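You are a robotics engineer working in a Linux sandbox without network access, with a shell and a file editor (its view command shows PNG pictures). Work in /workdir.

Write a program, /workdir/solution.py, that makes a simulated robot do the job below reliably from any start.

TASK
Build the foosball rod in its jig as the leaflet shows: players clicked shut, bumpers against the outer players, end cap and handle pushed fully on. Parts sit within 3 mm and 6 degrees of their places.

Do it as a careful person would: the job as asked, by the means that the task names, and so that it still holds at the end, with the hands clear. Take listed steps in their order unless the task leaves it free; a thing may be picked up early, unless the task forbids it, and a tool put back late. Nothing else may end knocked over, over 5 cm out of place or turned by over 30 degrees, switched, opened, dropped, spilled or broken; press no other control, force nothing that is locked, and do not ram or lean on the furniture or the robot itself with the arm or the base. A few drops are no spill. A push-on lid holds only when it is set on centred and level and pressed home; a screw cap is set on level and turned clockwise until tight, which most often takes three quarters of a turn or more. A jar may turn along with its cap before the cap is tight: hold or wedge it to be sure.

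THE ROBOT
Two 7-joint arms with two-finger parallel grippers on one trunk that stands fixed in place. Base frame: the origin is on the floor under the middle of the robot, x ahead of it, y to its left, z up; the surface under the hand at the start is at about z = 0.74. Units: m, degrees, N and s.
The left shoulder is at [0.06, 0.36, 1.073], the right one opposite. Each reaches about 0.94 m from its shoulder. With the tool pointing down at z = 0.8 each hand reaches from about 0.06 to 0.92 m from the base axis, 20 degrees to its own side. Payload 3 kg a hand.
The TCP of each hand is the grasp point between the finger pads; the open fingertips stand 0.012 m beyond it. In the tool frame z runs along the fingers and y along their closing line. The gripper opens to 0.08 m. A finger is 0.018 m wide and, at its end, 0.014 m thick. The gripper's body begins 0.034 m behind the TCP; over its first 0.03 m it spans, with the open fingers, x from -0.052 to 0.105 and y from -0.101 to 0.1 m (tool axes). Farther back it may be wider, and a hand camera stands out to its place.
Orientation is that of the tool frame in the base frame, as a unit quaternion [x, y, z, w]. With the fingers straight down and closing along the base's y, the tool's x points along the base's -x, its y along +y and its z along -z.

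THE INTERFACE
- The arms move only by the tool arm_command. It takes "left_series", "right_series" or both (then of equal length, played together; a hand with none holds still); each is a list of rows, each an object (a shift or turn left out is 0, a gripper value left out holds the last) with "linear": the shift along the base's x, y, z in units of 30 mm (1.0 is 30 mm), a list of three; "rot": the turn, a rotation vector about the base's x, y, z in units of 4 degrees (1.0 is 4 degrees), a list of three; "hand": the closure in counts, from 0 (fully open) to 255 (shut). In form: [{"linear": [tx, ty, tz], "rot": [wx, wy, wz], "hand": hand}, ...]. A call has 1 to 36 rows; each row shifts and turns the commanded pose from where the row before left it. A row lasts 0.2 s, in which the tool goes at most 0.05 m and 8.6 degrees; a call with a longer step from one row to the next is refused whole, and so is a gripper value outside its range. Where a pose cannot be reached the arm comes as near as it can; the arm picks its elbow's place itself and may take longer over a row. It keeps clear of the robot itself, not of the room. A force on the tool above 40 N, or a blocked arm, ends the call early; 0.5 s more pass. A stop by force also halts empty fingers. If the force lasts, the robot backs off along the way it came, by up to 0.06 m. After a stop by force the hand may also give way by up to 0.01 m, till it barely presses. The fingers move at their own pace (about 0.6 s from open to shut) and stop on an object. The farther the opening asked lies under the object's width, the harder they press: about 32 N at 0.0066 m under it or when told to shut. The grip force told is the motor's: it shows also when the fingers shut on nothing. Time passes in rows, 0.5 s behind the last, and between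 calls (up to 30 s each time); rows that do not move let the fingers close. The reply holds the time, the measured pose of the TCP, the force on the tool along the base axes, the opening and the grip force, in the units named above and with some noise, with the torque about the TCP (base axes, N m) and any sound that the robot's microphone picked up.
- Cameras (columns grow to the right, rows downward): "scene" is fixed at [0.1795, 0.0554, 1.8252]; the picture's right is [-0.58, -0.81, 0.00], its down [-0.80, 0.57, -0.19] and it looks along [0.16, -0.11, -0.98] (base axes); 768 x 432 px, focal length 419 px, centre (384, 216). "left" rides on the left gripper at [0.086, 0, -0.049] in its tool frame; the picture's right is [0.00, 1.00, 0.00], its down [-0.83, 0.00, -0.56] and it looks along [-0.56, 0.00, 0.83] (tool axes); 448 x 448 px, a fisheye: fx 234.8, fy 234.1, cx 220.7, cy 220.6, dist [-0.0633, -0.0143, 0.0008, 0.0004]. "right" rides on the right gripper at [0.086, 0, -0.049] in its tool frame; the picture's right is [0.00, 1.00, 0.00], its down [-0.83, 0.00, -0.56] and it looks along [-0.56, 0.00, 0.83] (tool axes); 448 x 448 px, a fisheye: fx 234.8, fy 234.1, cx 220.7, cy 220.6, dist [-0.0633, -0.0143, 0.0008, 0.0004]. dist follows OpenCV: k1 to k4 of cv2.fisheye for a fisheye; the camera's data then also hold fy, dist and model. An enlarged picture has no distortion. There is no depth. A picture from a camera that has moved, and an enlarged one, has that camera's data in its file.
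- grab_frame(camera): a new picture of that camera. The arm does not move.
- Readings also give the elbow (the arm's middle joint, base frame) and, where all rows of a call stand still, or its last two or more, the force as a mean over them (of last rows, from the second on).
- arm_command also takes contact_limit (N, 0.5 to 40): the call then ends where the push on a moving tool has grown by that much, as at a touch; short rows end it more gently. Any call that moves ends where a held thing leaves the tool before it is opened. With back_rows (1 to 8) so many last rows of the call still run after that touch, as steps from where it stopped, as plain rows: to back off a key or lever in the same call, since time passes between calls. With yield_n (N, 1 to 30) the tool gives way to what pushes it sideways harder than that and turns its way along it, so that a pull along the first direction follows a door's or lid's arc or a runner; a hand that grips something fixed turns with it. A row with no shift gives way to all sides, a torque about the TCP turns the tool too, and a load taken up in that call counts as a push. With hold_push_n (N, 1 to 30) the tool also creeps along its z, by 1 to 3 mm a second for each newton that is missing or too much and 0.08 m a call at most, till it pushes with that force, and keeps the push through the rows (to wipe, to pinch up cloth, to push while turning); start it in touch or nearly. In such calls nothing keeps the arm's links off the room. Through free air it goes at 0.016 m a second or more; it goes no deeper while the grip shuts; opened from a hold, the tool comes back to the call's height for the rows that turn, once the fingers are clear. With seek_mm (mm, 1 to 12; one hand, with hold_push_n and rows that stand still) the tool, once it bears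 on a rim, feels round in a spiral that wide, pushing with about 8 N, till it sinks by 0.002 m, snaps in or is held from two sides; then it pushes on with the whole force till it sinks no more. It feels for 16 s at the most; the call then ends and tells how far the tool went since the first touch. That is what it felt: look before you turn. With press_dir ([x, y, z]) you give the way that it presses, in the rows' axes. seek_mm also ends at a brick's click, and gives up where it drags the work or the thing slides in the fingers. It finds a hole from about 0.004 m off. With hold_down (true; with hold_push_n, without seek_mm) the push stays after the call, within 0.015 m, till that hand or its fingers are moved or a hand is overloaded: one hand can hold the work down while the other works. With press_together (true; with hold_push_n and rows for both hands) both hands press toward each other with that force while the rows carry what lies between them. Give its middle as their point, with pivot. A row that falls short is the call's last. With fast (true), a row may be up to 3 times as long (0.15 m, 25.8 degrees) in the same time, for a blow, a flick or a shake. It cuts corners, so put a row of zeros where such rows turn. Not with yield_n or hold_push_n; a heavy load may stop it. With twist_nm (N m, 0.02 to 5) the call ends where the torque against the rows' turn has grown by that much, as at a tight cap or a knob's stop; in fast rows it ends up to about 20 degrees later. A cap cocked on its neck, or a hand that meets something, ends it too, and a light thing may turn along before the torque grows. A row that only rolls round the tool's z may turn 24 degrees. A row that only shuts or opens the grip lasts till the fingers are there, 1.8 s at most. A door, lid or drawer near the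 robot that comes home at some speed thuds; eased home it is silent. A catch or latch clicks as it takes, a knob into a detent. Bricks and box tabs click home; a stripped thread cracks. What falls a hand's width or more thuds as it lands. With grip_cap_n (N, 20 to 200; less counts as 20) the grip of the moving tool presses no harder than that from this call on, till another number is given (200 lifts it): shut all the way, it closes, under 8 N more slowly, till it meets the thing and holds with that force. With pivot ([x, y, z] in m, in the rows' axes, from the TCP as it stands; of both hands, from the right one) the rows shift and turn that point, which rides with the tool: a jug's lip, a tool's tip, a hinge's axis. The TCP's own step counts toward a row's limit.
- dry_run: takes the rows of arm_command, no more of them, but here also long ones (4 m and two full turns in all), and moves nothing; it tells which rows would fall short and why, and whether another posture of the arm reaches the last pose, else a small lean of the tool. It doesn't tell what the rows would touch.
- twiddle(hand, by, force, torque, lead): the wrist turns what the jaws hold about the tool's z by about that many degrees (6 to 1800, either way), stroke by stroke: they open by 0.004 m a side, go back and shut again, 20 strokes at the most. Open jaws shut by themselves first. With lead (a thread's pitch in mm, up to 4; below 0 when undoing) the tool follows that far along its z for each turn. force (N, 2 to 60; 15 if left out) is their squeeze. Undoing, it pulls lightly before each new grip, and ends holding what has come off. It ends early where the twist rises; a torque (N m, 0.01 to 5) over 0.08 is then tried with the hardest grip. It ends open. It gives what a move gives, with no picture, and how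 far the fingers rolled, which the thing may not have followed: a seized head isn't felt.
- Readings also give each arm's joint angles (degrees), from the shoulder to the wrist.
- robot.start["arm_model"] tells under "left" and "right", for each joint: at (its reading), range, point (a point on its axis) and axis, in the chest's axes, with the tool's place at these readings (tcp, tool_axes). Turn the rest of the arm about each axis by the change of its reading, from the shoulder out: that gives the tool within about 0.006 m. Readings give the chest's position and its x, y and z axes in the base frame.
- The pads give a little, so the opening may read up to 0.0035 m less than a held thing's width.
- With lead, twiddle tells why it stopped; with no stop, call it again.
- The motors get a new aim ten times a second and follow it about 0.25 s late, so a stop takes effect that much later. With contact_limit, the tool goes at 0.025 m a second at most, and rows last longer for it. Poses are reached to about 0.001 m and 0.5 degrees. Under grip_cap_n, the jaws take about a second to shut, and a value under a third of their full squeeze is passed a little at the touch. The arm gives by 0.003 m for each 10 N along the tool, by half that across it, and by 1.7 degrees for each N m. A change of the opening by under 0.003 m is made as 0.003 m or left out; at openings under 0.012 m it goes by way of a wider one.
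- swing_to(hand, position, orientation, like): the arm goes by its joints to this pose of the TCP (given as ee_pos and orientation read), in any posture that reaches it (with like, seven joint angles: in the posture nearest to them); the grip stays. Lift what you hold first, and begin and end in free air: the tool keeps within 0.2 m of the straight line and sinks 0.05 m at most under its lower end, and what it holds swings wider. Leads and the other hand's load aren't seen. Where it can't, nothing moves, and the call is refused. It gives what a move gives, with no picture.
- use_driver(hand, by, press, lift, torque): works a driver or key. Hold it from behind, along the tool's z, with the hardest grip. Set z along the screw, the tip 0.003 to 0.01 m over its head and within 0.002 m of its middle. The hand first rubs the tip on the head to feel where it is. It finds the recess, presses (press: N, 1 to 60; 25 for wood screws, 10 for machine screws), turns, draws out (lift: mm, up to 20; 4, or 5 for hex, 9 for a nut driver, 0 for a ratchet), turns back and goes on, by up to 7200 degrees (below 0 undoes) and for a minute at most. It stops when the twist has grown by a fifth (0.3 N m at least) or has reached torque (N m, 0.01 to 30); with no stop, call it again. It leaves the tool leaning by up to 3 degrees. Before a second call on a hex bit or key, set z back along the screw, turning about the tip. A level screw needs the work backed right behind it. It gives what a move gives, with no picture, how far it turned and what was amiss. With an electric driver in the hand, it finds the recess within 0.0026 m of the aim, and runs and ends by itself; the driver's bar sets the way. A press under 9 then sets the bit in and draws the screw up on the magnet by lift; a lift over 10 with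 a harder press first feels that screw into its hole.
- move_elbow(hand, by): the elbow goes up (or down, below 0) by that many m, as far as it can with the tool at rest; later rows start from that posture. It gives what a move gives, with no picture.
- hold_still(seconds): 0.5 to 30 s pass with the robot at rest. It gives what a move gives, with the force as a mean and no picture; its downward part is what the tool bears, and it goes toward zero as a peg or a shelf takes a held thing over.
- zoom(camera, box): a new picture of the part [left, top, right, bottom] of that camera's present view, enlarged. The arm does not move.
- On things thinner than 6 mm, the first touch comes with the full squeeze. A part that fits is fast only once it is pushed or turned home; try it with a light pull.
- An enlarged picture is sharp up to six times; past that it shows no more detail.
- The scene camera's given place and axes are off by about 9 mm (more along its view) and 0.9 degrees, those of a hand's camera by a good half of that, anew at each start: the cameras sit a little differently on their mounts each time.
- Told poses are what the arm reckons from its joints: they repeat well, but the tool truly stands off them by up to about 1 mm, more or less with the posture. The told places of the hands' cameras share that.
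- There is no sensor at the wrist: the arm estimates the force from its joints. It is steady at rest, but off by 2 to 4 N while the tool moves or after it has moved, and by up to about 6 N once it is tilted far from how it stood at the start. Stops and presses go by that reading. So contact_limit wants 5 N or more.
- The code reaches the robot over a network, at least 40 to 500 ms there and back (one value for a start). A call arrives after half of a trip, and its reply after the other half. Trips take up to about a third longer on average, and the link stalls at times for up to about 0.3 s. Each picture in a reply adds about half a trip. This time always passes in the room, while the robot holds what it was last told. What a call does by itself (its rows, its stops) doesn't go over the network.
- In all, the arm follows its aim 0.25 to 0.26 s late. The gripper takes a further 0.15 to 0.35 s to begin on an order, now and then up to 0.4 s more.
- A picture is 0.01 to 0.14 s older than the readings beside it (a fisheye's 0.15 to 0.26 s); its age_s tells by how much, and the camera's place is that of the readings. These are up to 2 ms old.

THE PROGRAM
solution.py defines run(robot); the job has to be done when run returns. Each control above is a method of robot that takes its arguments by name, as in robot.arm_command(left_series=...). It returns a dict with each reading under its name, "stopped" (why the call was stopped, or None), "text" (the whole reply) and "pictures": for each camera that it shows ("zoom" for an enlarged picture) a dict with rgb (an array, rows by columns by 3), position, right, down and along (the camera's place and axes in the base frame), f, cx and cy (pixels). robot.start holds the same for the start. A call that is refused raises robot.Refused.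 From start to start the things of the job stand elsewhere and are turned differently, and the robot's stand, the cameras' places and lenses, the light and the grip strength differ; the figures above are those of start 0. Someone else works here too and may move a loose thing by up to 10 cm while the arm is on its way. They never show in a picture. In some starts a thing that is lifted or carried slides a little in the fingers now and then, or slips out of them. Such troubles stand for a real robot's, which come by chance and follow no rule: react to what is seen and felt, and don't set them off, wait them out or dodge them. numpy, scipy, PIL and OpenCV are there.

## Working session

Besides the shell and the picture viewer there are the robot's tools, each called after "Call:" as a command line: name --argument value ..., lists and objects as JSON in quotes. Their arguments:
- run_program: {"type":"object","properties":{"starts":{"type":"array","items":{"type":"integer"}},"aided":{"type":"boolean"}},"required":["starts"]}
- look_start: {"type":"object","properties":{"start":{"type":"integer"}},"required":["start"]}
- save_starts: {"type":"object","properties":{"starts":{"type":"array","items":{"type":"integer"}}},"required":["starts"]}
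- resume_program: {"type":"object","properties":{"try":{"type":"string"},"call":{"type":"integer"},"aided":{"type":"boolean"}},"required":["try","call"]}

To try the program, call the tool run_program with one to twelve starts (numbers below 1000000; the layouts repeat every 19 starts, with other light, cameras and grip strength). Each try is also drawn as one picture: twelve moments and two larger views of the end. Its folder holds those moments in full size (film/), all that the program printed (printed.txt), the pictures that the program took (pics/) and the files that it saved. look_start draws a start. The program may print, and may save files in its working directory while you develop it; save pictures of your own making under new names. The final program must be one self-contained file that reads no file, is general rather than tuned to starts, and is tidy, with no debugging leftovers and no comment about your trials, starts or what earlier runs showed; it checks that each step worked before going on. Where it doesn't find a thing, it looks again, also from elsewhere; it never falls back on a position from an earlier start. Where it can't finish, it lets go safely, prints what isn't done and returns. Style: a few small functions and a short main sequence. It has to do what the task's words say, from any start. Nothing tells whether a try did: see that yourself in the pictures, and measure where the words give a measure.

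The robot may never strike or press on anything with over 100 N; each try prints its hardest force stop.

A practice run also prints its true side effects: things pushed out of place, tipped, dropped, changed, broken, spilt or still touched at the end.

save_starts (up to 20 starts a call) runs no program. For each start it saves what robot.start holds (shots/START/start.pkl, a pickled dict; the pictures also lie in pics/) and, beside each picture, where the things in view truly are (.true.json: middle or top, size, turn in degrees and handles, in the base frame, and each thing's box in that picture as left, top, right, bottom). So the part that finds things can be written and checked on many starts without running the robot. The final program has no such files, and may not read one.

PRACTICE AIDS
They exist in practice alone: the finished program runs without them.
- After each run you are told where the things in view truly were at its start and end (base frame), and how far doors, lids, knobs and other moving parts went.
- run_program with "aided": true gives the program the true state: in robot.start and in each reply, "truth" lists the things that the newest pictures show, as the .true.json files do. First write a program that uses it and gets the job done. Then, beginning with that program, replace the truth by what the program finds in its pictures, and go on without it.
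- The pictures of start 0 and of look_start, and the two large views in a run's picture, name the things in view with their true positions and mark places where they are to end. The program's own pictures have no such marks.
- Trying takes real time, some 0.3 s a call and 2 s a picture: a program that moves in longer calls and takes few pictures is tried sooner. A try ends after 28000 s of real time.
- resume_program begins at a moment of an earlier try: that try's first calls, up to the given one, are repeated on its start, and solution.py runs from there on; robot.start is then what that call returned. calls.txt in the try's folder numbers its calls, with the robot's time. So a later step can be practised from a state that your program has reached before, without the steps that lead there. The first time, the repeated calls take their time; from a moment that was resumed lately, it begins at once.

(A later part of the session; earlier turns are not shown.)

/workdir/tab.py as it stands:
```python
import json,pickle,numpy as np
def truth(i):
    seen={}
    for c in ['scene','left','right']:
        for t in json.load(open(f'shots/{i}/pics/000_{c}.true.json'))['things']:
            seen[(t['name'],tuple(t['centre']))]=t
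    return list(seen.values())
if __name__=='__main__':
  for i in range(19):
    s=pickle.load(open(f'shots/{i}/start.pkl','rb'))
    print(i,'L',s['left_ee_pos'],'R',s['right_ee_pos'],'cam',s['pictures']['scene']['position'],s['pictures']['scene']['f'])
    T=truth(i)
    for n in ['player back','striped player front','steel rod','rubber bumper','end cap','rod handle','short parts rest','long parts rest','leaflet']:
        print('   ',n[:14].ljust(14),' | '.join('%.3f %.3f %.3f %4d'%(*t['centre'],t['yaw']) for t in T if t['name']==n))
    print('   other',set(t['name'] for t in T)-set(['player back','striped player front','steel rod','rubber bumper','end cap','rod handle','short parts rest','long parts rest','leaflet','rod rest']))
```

View /workdir/pics/m.png

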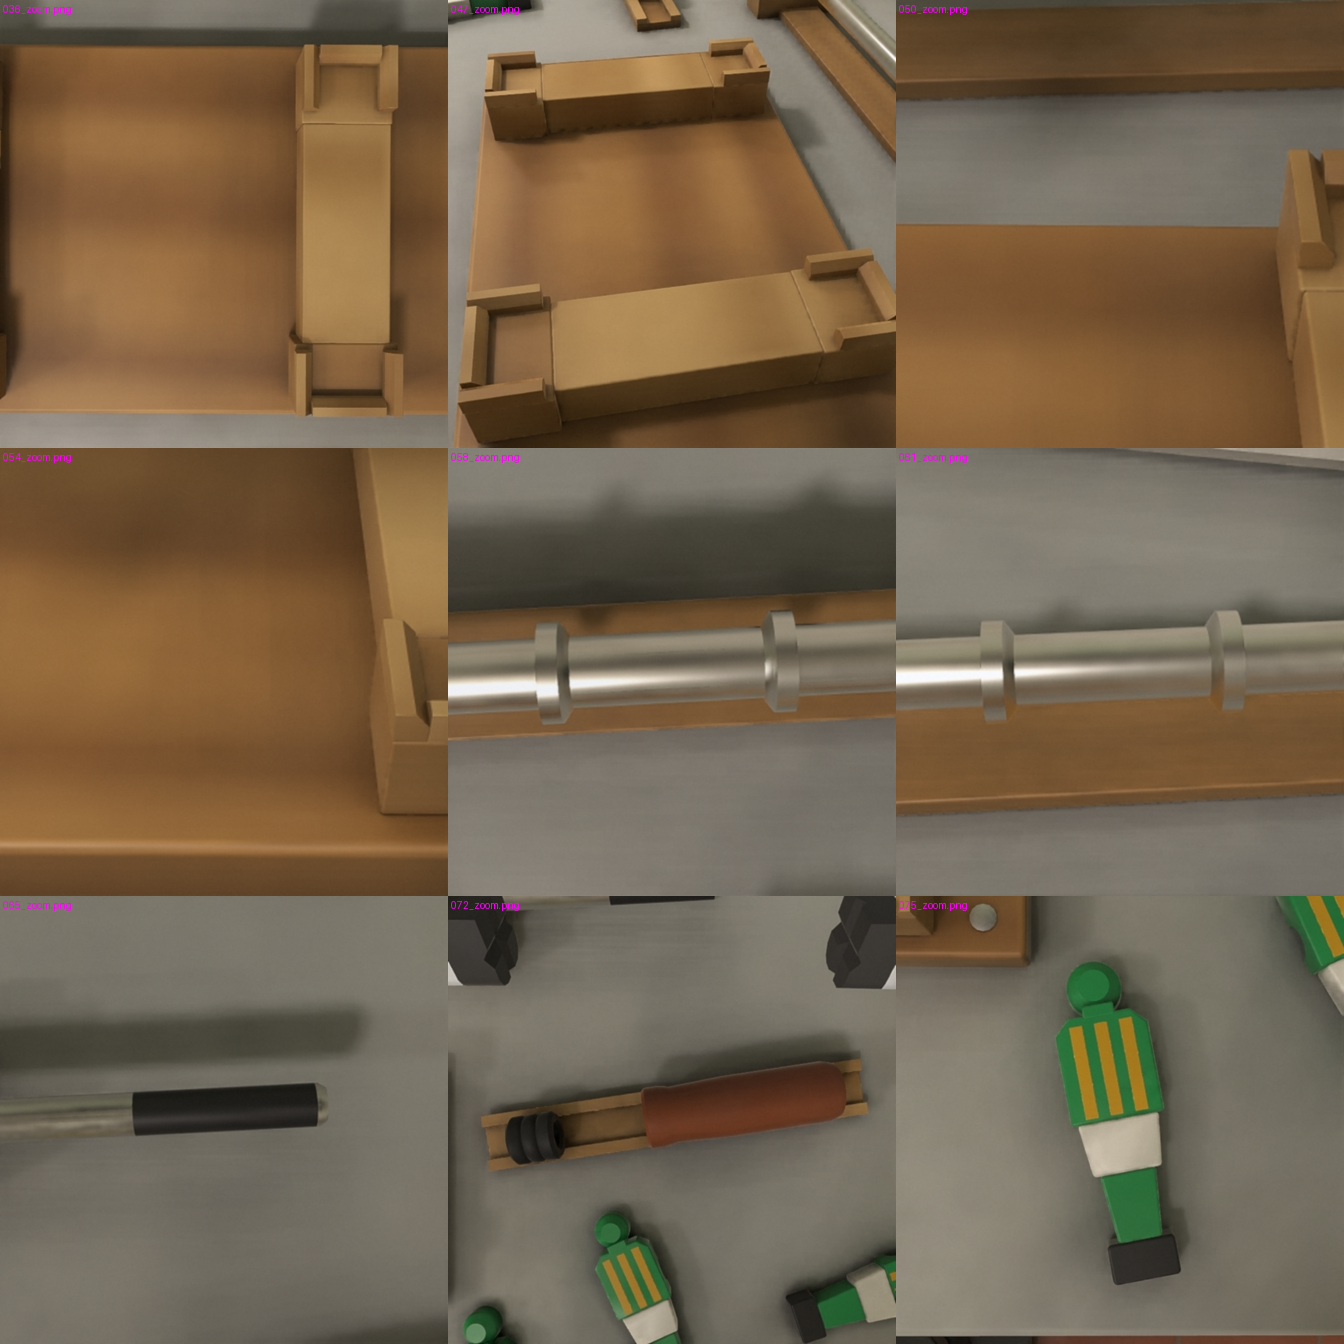

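View /workdir/pics/m2.png

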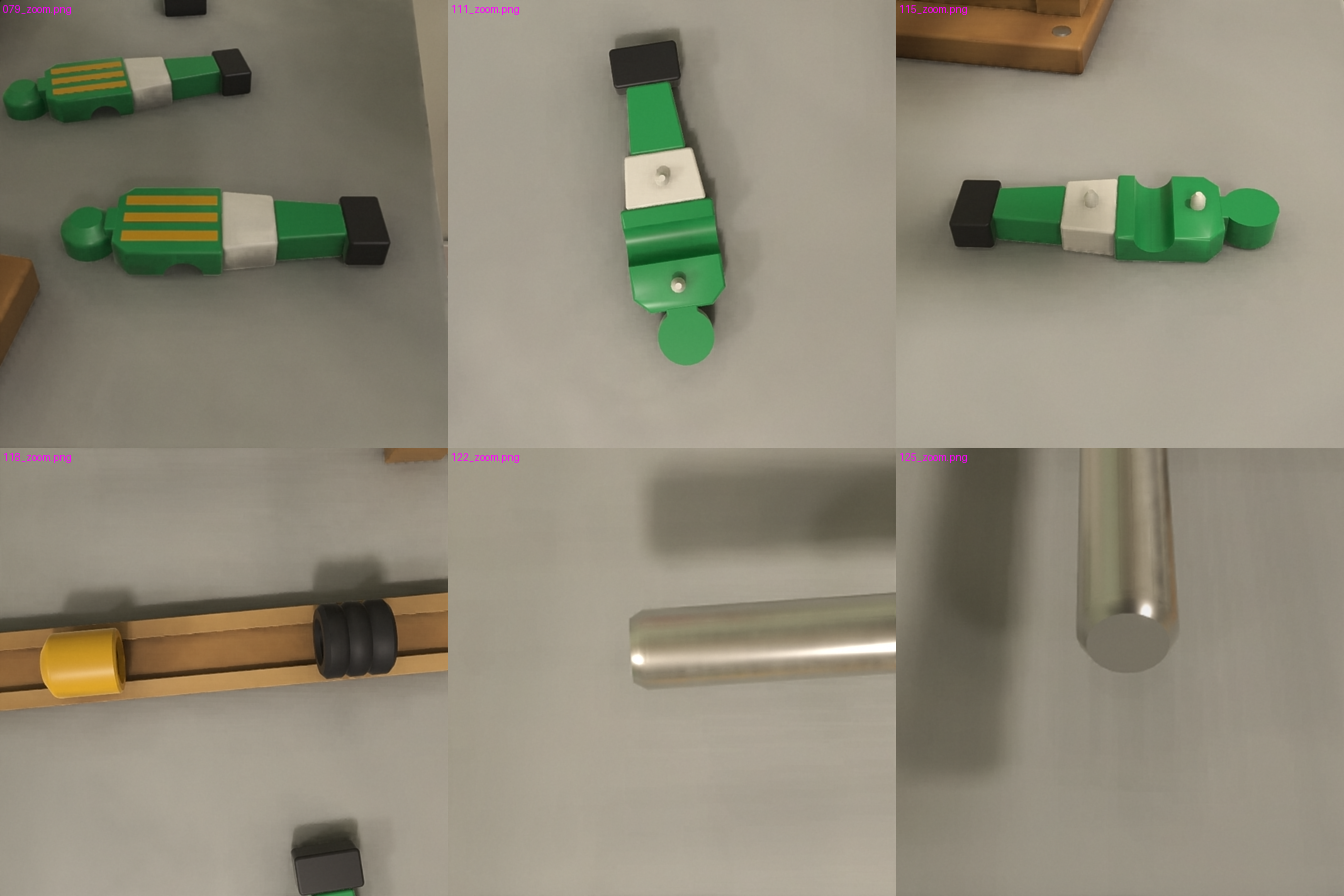

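```bash
cd /workdir; cat > dev/off.py <<'EOF'
import numpy as np, cv2, json, glob
from PIL import Image
from scipy.spatial.transform import Rotation as Rot
from scipy.optimize import least_squares
def load(path):
    d=json.load(open(path.replace('.png','.json'))); d['rgb']=np.array(Image.open(path).convert('RGB')); return d
class V:
    def __init__(s,d,fix=np.zeros(6)):
        s.d=d; s.rgb=d['rgb']; A=np.array([d['right'],d['down'],d['along']]); u,_,vt=np.linalg.svd(A); A=u@vt
        s.A0=A; s.c0=np.array(d['position']); s.set(fix)
    def set(s,fix):
        s.c=s.c0+s.A0.T@fix[:3]; s.A=Rot.from_rotvec(fix[3:]).as_matrix().T@s.A0; return s
    def proj(s,P):
        q=(np.asarray(P)-s.c)@s.A.T; d=s.d
        if 'dist' in d:
            r=np.hypot(q[...,0],q[...,1])+1e-12; t=np.arctan2(r,q[...,2]); k=d['dist']
            m=t*(1+k[0]*t**2+k[1]*t**4+k[2]*t**6+k[3]*t**8)/r
            return np.stack([d['f']*m*q[...,0]+d['cx'],d['fy']*m*q[...,1]+d['cy']],-1)
        return q[...,:2]/q[...,2:]*d['f']+[d['cx'],d['cy']]
    def ray(s,uv):
        d=s.d; assert 'dist' not in d
        return np.array([(uv[0]-d['cx'])/d['f'],(uv[1]-d['cy'])/d['f'],1])@s.A
    def hit(s,uv,z):
        r=s.ray(uv); return s.c+r*(z-s.c[2])/r[2]
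    def warp(s,G):
        uv=s.proj(G).astype(np.float32); return cv2.remap(s.rgb,uv[...,0],uv[...,1],cv2.INTER_CUBIC)
EOF
cat > dev/cal0.py <<'EOF'
from off import *
P='/workdir/runs/006_start0/pics/'
v=V(load(P+'033_zoom.png'))
im=v.rgb.astype(float); 
v0=V(load(P+'006_zoom.png'))
for uv in [(448-(437-336)/.75,448-139/.75),(448-(437-336)/.75,448-195/.75),(448-(612-336)/.75,448-139/.75),(448-(612-336)/.75,448-195/.75)]: print(v0.hit(uv,0.752))
X,Y=np.meshgrid(np.arange(0.60,0.40,-0.0005),np.arange(0.1,-0.34,-0.0005),indexing='ij')
Image.fromarray(np.vstack([V(load(P+f)).warp(np.stack([X,Y,X*0+0.752],-1)) for f in ['032_right.png','033_zoom.png']])).save('/workdir/pics/m.png')
EOF
cd dev; python3 cal0.py
```

```text
[0.5508084  0.01754466 0.752     ]
[0.44476186 0.01772876 0.752     ]
[ 0.54956125 -0.31465781  0.752     ]
[ 0.44327468 -0.31382104  0.752     ]
```

View /workdir/pics/m.png

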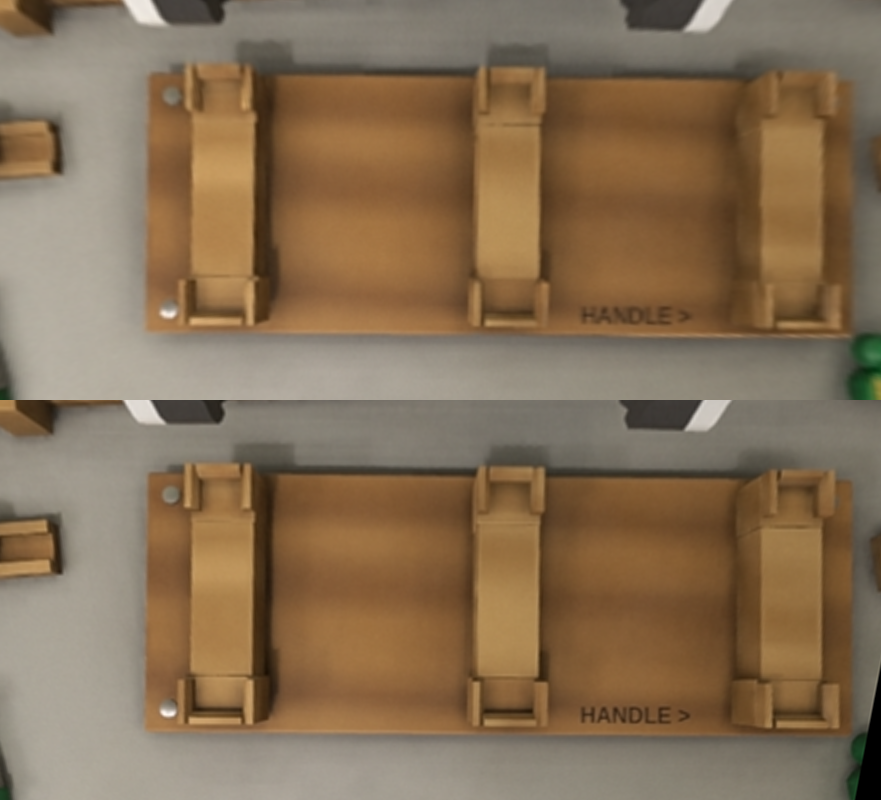

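```bash
cd /workdir; python3 - <<'EOF'
from PIL import Image
import pickle
W=Image.new('RGB',(268*5,200*8))
k=0
for i in range(19):
  s=pickle.load(open(f'shots/{i}/start.pkl','rb'))
  for h in ['left','right']:
    im=Image.fromarray(s['pictures'][h]['rgb']).crop((0,0,448,334)).rotate(180).resize((268,200),Image.LANCZOS)
    W.paste(im,((k%5)*268,(k//5)*200)); k+=1
    p=s['pictures'][h]
    if i<4: print(h,p['f'],p['fy'],p['cx'],p['cy'],p['dist'],p['position']-s[h+'_ee_pos'],p['along'])
W.save('pics/m.png')
EOF
```

```text
left 234.8 234.1 220.7 220.6 [-0.0633 -0.0143  0.0008  0.0004] [-0.0864  0.      0.0483] [ 5.627e-01 -5.000e-04 -8.266e-01]
right 234.8 234.1 220.7 220.6 [-0.0633 -0.0143  0.0008  0.0004] [-0.0856 -0.0003  0.0489] [ 5.621e-01 -8.000e-04 -8.271e-01]
left 234.8 234.1 220.7 220.6 [-0.0633 -0.0143  0.0008  0.0004] [-0.0862 -0.0002  0.0485] [ 0.5616  0.0012 -0.8275]
right 234.8 234.1 220.7 220.6 [-0.0633 -0.0143  0.0008  0.0004] [-0.0857 -0.0004  0.0487] [ 0.5622  0.002  -0.8271]
left 234.8 234.1 220.7 220.6 [-0.0633 -0.0143  0.0008  0.0004] [-0.0862 -0.0005  0.0485] [ 5.619e-01  5.000e-04 -8.272e-01]
right 234.8 234.1 220.7 220.6 [-0.0633 -0.0143  0.0008  0.0004] [-8.58e-02  1.00e-04  4.86e-02] [ 5.623e-01 -1.000e-04 -8.269e-01]
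left 234.8 234.1 220.7 220.6 [-0.0633 -0.0143  0.0008  0.0004] [-0.0864 -0.0004  0.0484] [ 5.631e-01  1.000e-04 -8.264e-01]
right 234.8 234.1 220.7 220.6 [-0.0633 -0.0143  0.0008  0.0004] [-0.0855 -0.0003  0.0488] [ 0.5624  0.0009 -0.8269]
```

View /workdir/pics/m.png

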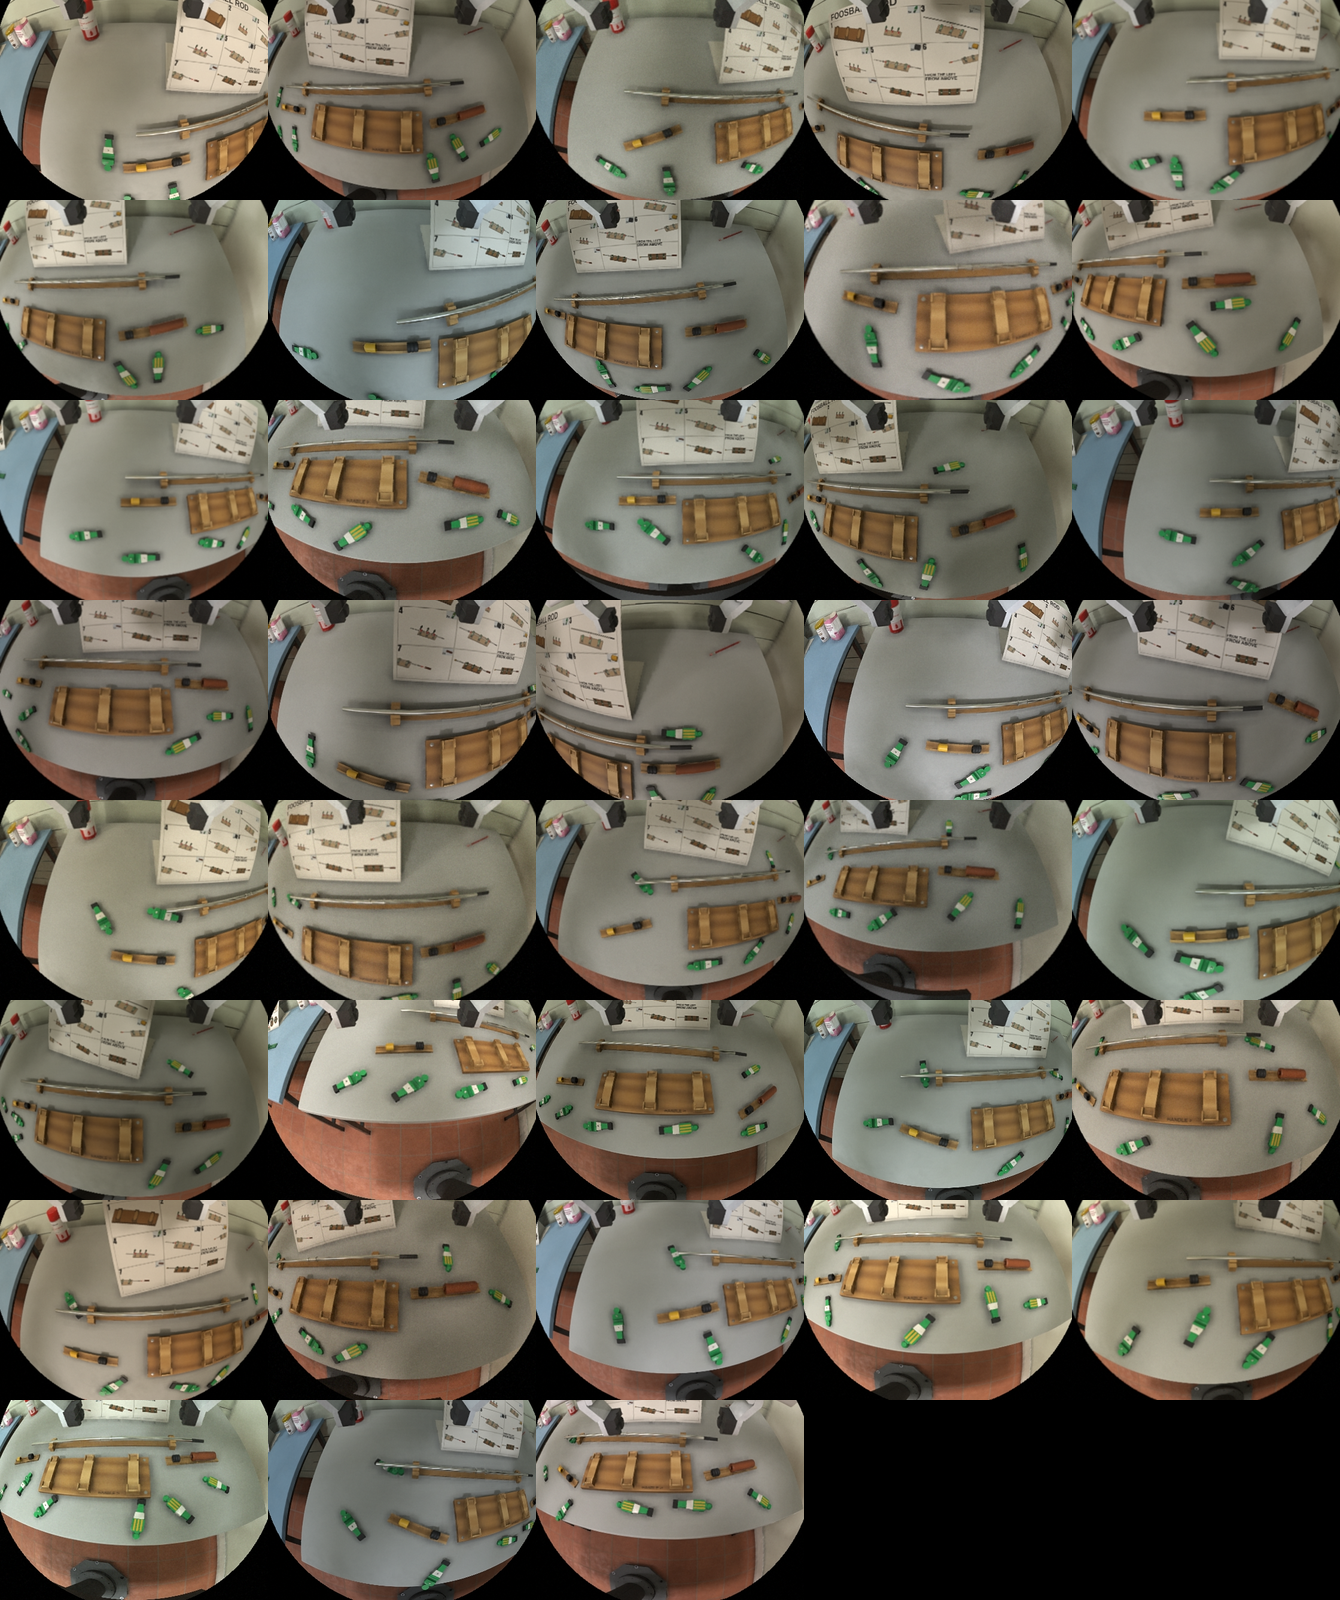

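```bash
cd /workdir/dev; cat > meas.py <<'EOF'
from off import *
from PIL import ImageDraw
P='/workdir/runs/006_start0/pics/'
def rect(f,c,ang,z,hl,hw,s=10,fix=np.zeros(6)):
    v=V(load(f),fix); a=np.radians(ang); e=np.array([np.cos(a),np.sin(a),0]); n=np.array([np.sin(a),-np.cos(a),0])
    U,W=np.meshgrid(np.arange(-hl*s,hl*s)/s/1000,np.arange(-hw*s,hw*s)/s/1000)
    im=Image.fromarray(v.warp(np.array([c[0],c[1],z])+U[...,None]*e+W[...,None]*n)); d=ImageDraw.Draw(im)
    for u in range(-hl,hl):
        d.line([((u+hl)*s,0),((u+hl)*s,12 if u%5==0 else 5)],fill=(255,0,0))
        if u%10==0: d.text(((u+hl)*s+2,12),str(u),fill=(255,0,0))
    for u in range(-hw,hw):
        d.line([(0,(u+hw)*s),(12 if u%5==0 else 5,(u+hw)*s)],fill=(255,0,0))
    return np.array(im)
if __name__=='__main__':
    Image.fromarray(np.vstack([rect(P+'111_zoom.png',[0.402,0.117],188,0.751,62,22),rect(P+'075_zoom.png',[0.384,-0.354],11,0.751,62,22)])).save('/workdir/pics/m.png')
EOF
python3 meas.py
```

```text
(no output)
```

View /workdir/pics/m.png

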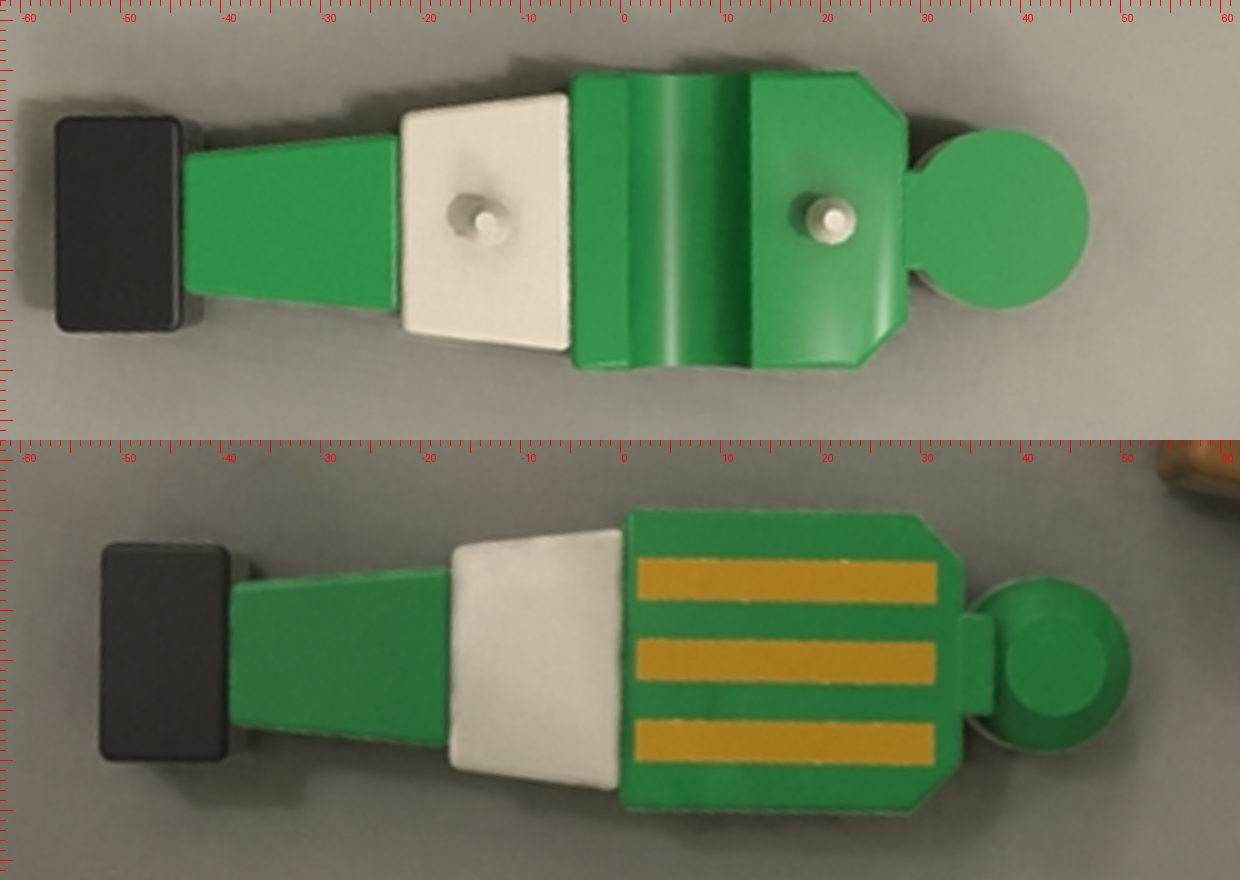

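```bash
cd /workdir/dev; cat > vis.py <<'EOF'
import cv2
import numpy as np
from scipy.optimize import least_squares
from scipy.spatial import ConvexHull
from scipy.spatial.transform import Rotation

MM = 0.001
TABLE = 0.74


def pose(x=0.0, y=0.0, z=0.0, yaw=0.0, pitch=0.0, roll=0.0):
    """A 4 x 4 frame from a place in metres and turns in degrees."""
    frame = np.eye(4)
    frame[:3, :3] = Rotation.from_euler("ZYX", [yaw, pitch, roll], degrees=True).as_matrix()
    frame[:3, 3] = x, y, z
    return frame


def nudge(vector):
    """The frame of a small shift and rotation vector."""
    frame = np.eye(4)
    frame[:3, :3] = Rotation.from_rotvec(vector[3:]).as_matrix()
    frame[:3, 3] = vector[:3]
    return frame


def apply(frame, points):
    return np.asarray(points, float) @ frame[:3, :3].T + frame[:3, 3]


inv = np.linalg.inv


def slab(outline, low, high):
    """Corners of a prism whose outline is given as (x, half width) pairs, in mm."""
    return np.array([(x, s * w, z) for x, w in outline for s in (-1, 1) for z in (low, high)], float)


def turned(profile, order=(0, 1, 2)):
    """Points of a body of revolution given as (place along the axis, radius) pairs, in mm."""
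    angles = np.linspace(0, 2 * np.pi, 20, endpoint=False)
    return np.array([(x, r * np.cos(a), r * np.sin(a)) for x, r in profile for a in angles])[:, order]


class Shape:
    """A thing made of coloured convex solids."""

    def __init__(self, *solids):
        self.solids = solids
        self.colours = np.array([colour for colour, _ in solids] + [""])
        self.planes, edges = [], []
        for index, (_, points) in enumerate(solids):
            hull = ConvexHull(points * MM)
            self.planes.append(np.unique(hull.equations.round(7), axis=0))
            for face, corners in enumerate(hull.simplices):
                for k, other in enumerate(hull.neighbors[face]):
                    if other > face:
                        a, b = hull.points[np.delete(corners, k)]
                        edges.append([index, *a, *b, *hull.equations[face], *hull.equations[other]])
        self.edges = np.array(edges)

    def cast(self, origins, rays):
        """Which solid each ray meets first (-1 for none), and after how many ray lengths."""
        which, depth = np.full(len(rays), -1), np.full(len(rays), np.inf)
        for index, planes in enumerate(self.planes):
            slope = rays @ planes[:, :3].T + 1e-12
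            reach = -(origins @ planes[:, :3].T + planes[:, 3]) / slope
            enter = np.where(slope < 0, reach, 0).max(axis=1)
            hit = (enter < np.where(slope > 0, reach, np.inf).min(axis=1)) & (enter < depth)
            which[hit], depth[hit] = index, enter[hit]
        return which, depth

    def outline(self, eye, step):
        """Points on the colour borders seen from the eye, their outward directions and both colours."""
        facing = [self.edges[:, k:k + 4] @ np.append(eye, 1) > 0 for k in (7, 11)]
        edges = self.edges[facing[0] != facing[1]]
        counts = np.ceil(np.linalg.norm(edges[:, 4:7] - edges[:, 1:4], axis=1) / step).astype(int)
        edges = np.repeat(edges, counts, axis=0)
        along = edges[:, 4:7] - edges[:, 1:4]
        points = edges[:, 1:4] + along * np.concatenate([(np.arange(n) + 0.5) / n for n in counts])[:, None]
        out = np.cross(along, points - eye)
        out *= (np.sign((out * (edges[:, 7:10] + edges[:, 11:14])).sum(axis=1)) / np.linalg.norm(out, axis=1))[:, None]
        inner, _ = self.cast(eye, points - 0.2 * MM * out - eye)
        outer, depth = self.cast(eye, points + 0.6 * MM * out - eye)
        inside, outside = self.colours[edges[:, 0].astype(int)], self.colours[outer]
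        keep = (self.colours[inner] == inside) & (inside != outside) & (depth > 0.98)
        return points[keep], out[keep], inside[keep], outside[keep]
EOF
cat > jigfit.py <<'EOF'
from off import *
from vis import *
import sys,pickle
P='/workdir/runs/006_start0/pics/'
names='L W H S F x0 x1 x2 x3 wf wb wh hw u0 xh'.split()
# jig frame: origin on the table under the middle of the middle nest; x toward the heads
d0=dict(L=352,W=129,H=12,S=135,F=30,x0=-56,x1=-37,x2=31,x3=56,wf=16,wb=14,wh=14.5,hw=6,u0=0,xh=39)
def jig(d):
    s=[('plate',slab([(d['u0']-d['W']/2,d['L']/2),(d['u0']+d['W']/2,d['L']/2)],0,d['H']))]
    for k in (-1,0,1):
        o=np.array([0,k*d['S'],0])
        s+=[('nest',slab([(d['x0'],d['wf']),(d['x1'],d['wf'])],d['H'],d['F']+d['hw'])+o),
            ('nest',slab([(d['x1'],d['wb']),(d['xh'],d['wb'])],d['H'],d['F'])+o),
            ('nest',slab([(d['xh'],d['wh']),(d['x3'],d['wh'])],d['H'],d['F']+d['hw'])+o)]
    return Shape(*s)
def overlay(v,shape,T,sc=2):
    p,o,a,b=shape.outline(apply(inv(T),v.c),0.002)
    im=cv2.resize(v.rgb,None,fx=sc,fy=sc,interpolation=cv2.INTER_CUBIC)
    for u in v.proj(apply(T,p)):
        cv2.circle(im,tuple(np.round(((u+.5)*sc-.5)*16).astype(int)),12,(0,0,255),-1,cv2.LINE_AA,4)
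    return im
if __name__=='__main__':
    T=pose(0.498,-0.150,0.74,-0.4)
    Image.fromarray(np.hstack([overlay(V(load(P+f)),jig(d0),T,1.5) for f in ['033_zoom.png','047_zoom.png']])).save('/workdir/pics/m.png')
EOF
python3 jigfit.py
```

```text
(no output)
```

View /workdir/pics/m.png

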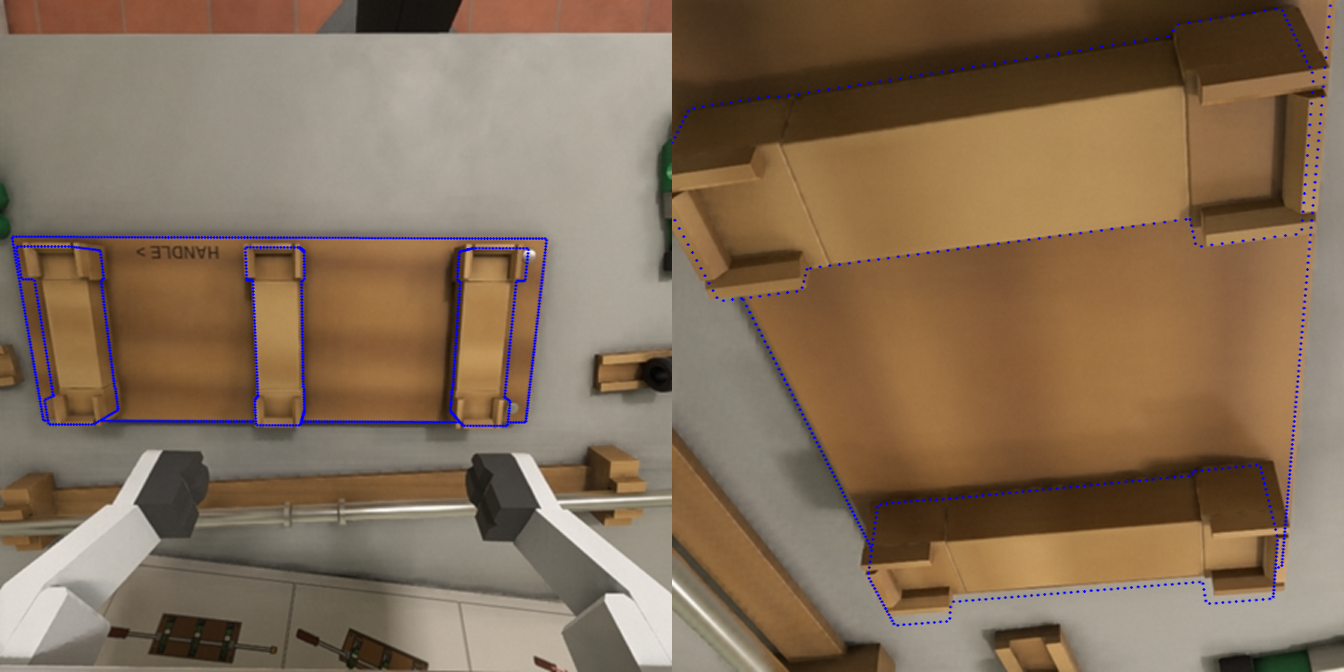

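```bash
cd /workdir/dev; cat > col.py <<'EOF'
from off import *
import pickle,sys
sys.path.insert(0,'/workdir')
import os; os.chdir('/workdir')
from tab import truth
import matplotlib; matplotlib.use('Agg'); import matplotlib.pyplot as plt
fig,ax=plt.subplots(2,3,figsize=(15,10))
X,Y=np.meshgrid(np.arange(0.80,0.3,-0.002),np.arange(0.45,-0.65,-0.002),indexing='ij')
k=0
for i,h in [(0,'right'),(3,'left'),(13,'left'),(6,'right'),(12,'right'),(16,'left')]:
    s=pickle.load(open(f'shots/{i}/start.pkl','rb')); v=V(s['pictures'][h])
    im=v.warp(np.stack([X,Y,X*0+0.75],-1)).astype(float).reshape(-1,3); im=im[im.max(1)>12]
    t=np.median(im,0); n=(im+4)/(t+4); L=np.log(n)
    a=ax.flat[k]; k+=1
    a.scatter(L[:,0]-L[:,1],L[:,1]-L[:,2],c=np.clip(n*0.55,0,1),s=3); a.set_title(f'{i} {h} {t}'); a.grid(); a.set_xlim(-1.6,1.2); a.set_ylim(-0.5,2)
plt.tight_layout(); plt.savefig('pics/m.png',dpi=80)
EOF
python3 col.py
```

```text
Traceback (most recent call last):
  File "/workdir/dev/col.py", line 6, in <module>
    import matplotlib; matplotlib.use('Agg'); import matplotlib.pyplot as plt
    ^^^^^^^^^^^^^^^^^
ModuleNotFoundError: No module named 'matplotlib'
```

```bash
cd /workdir/dev; cat > col.py <<'EOF'
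from off import *
import pickle,sys
sys.path.insert(0,'/workdir')
import os; os.chdir('/workdir')
from tab import truth
X,Y=np.meshgrid(np.arange(0.80,0.3,-0.002),np.arange(0.45,-0.65,-0.002),indexing='ij')
out=[]
for i,h in [(0,'right'),(3,'left'),(13,'left'),(6,'right'),(12,'right'),(16,'left')]:
    s=pickle.load(open(f'shots/{i}/start.pkl','rb')); v=V(s['pictures'][h])
    im=v.warp(np.stack([X,Y,X*0+0.75],-1)).astype(float).reshape(-1,3); im=im[im.max(1)>12]
    t=np.median(im,0); n=(im+4)/(t+4); L=np.log(n)
    c=np.full((420,450,3),255,np.uint8)
    for g in np.arange(-1.5,2.1,0.5):
        cv2.line(c,(int((g+1.7)*150),0),(int((g+1.7)*150),420),(200,200,200) if g else (0,0,0)); cv2.line(c,(0,int((2.2-g)*150)),(450,int((2.2-g)*150)),(200,200,200) if g else (0,0,0))
    for l,m in zip(L,n): cv2.circle(c,(int((l[0]-l[1]+1.7)*150),int((2.2-l[1]+l[2])*150)),1,np.clip(m*140,0,255).tolist(),-1)
    cv2.putText(c,f'{i} {h} {t}',(5,15),0,0.5,(0,0,0)); out.append(c)
Image.fromarray(np.vstack([np.hstack(out[:3]),np.hstack(out[3:])])).save('pics/m.png')
EOF
python3 col.py
```

```text
(no output)
```

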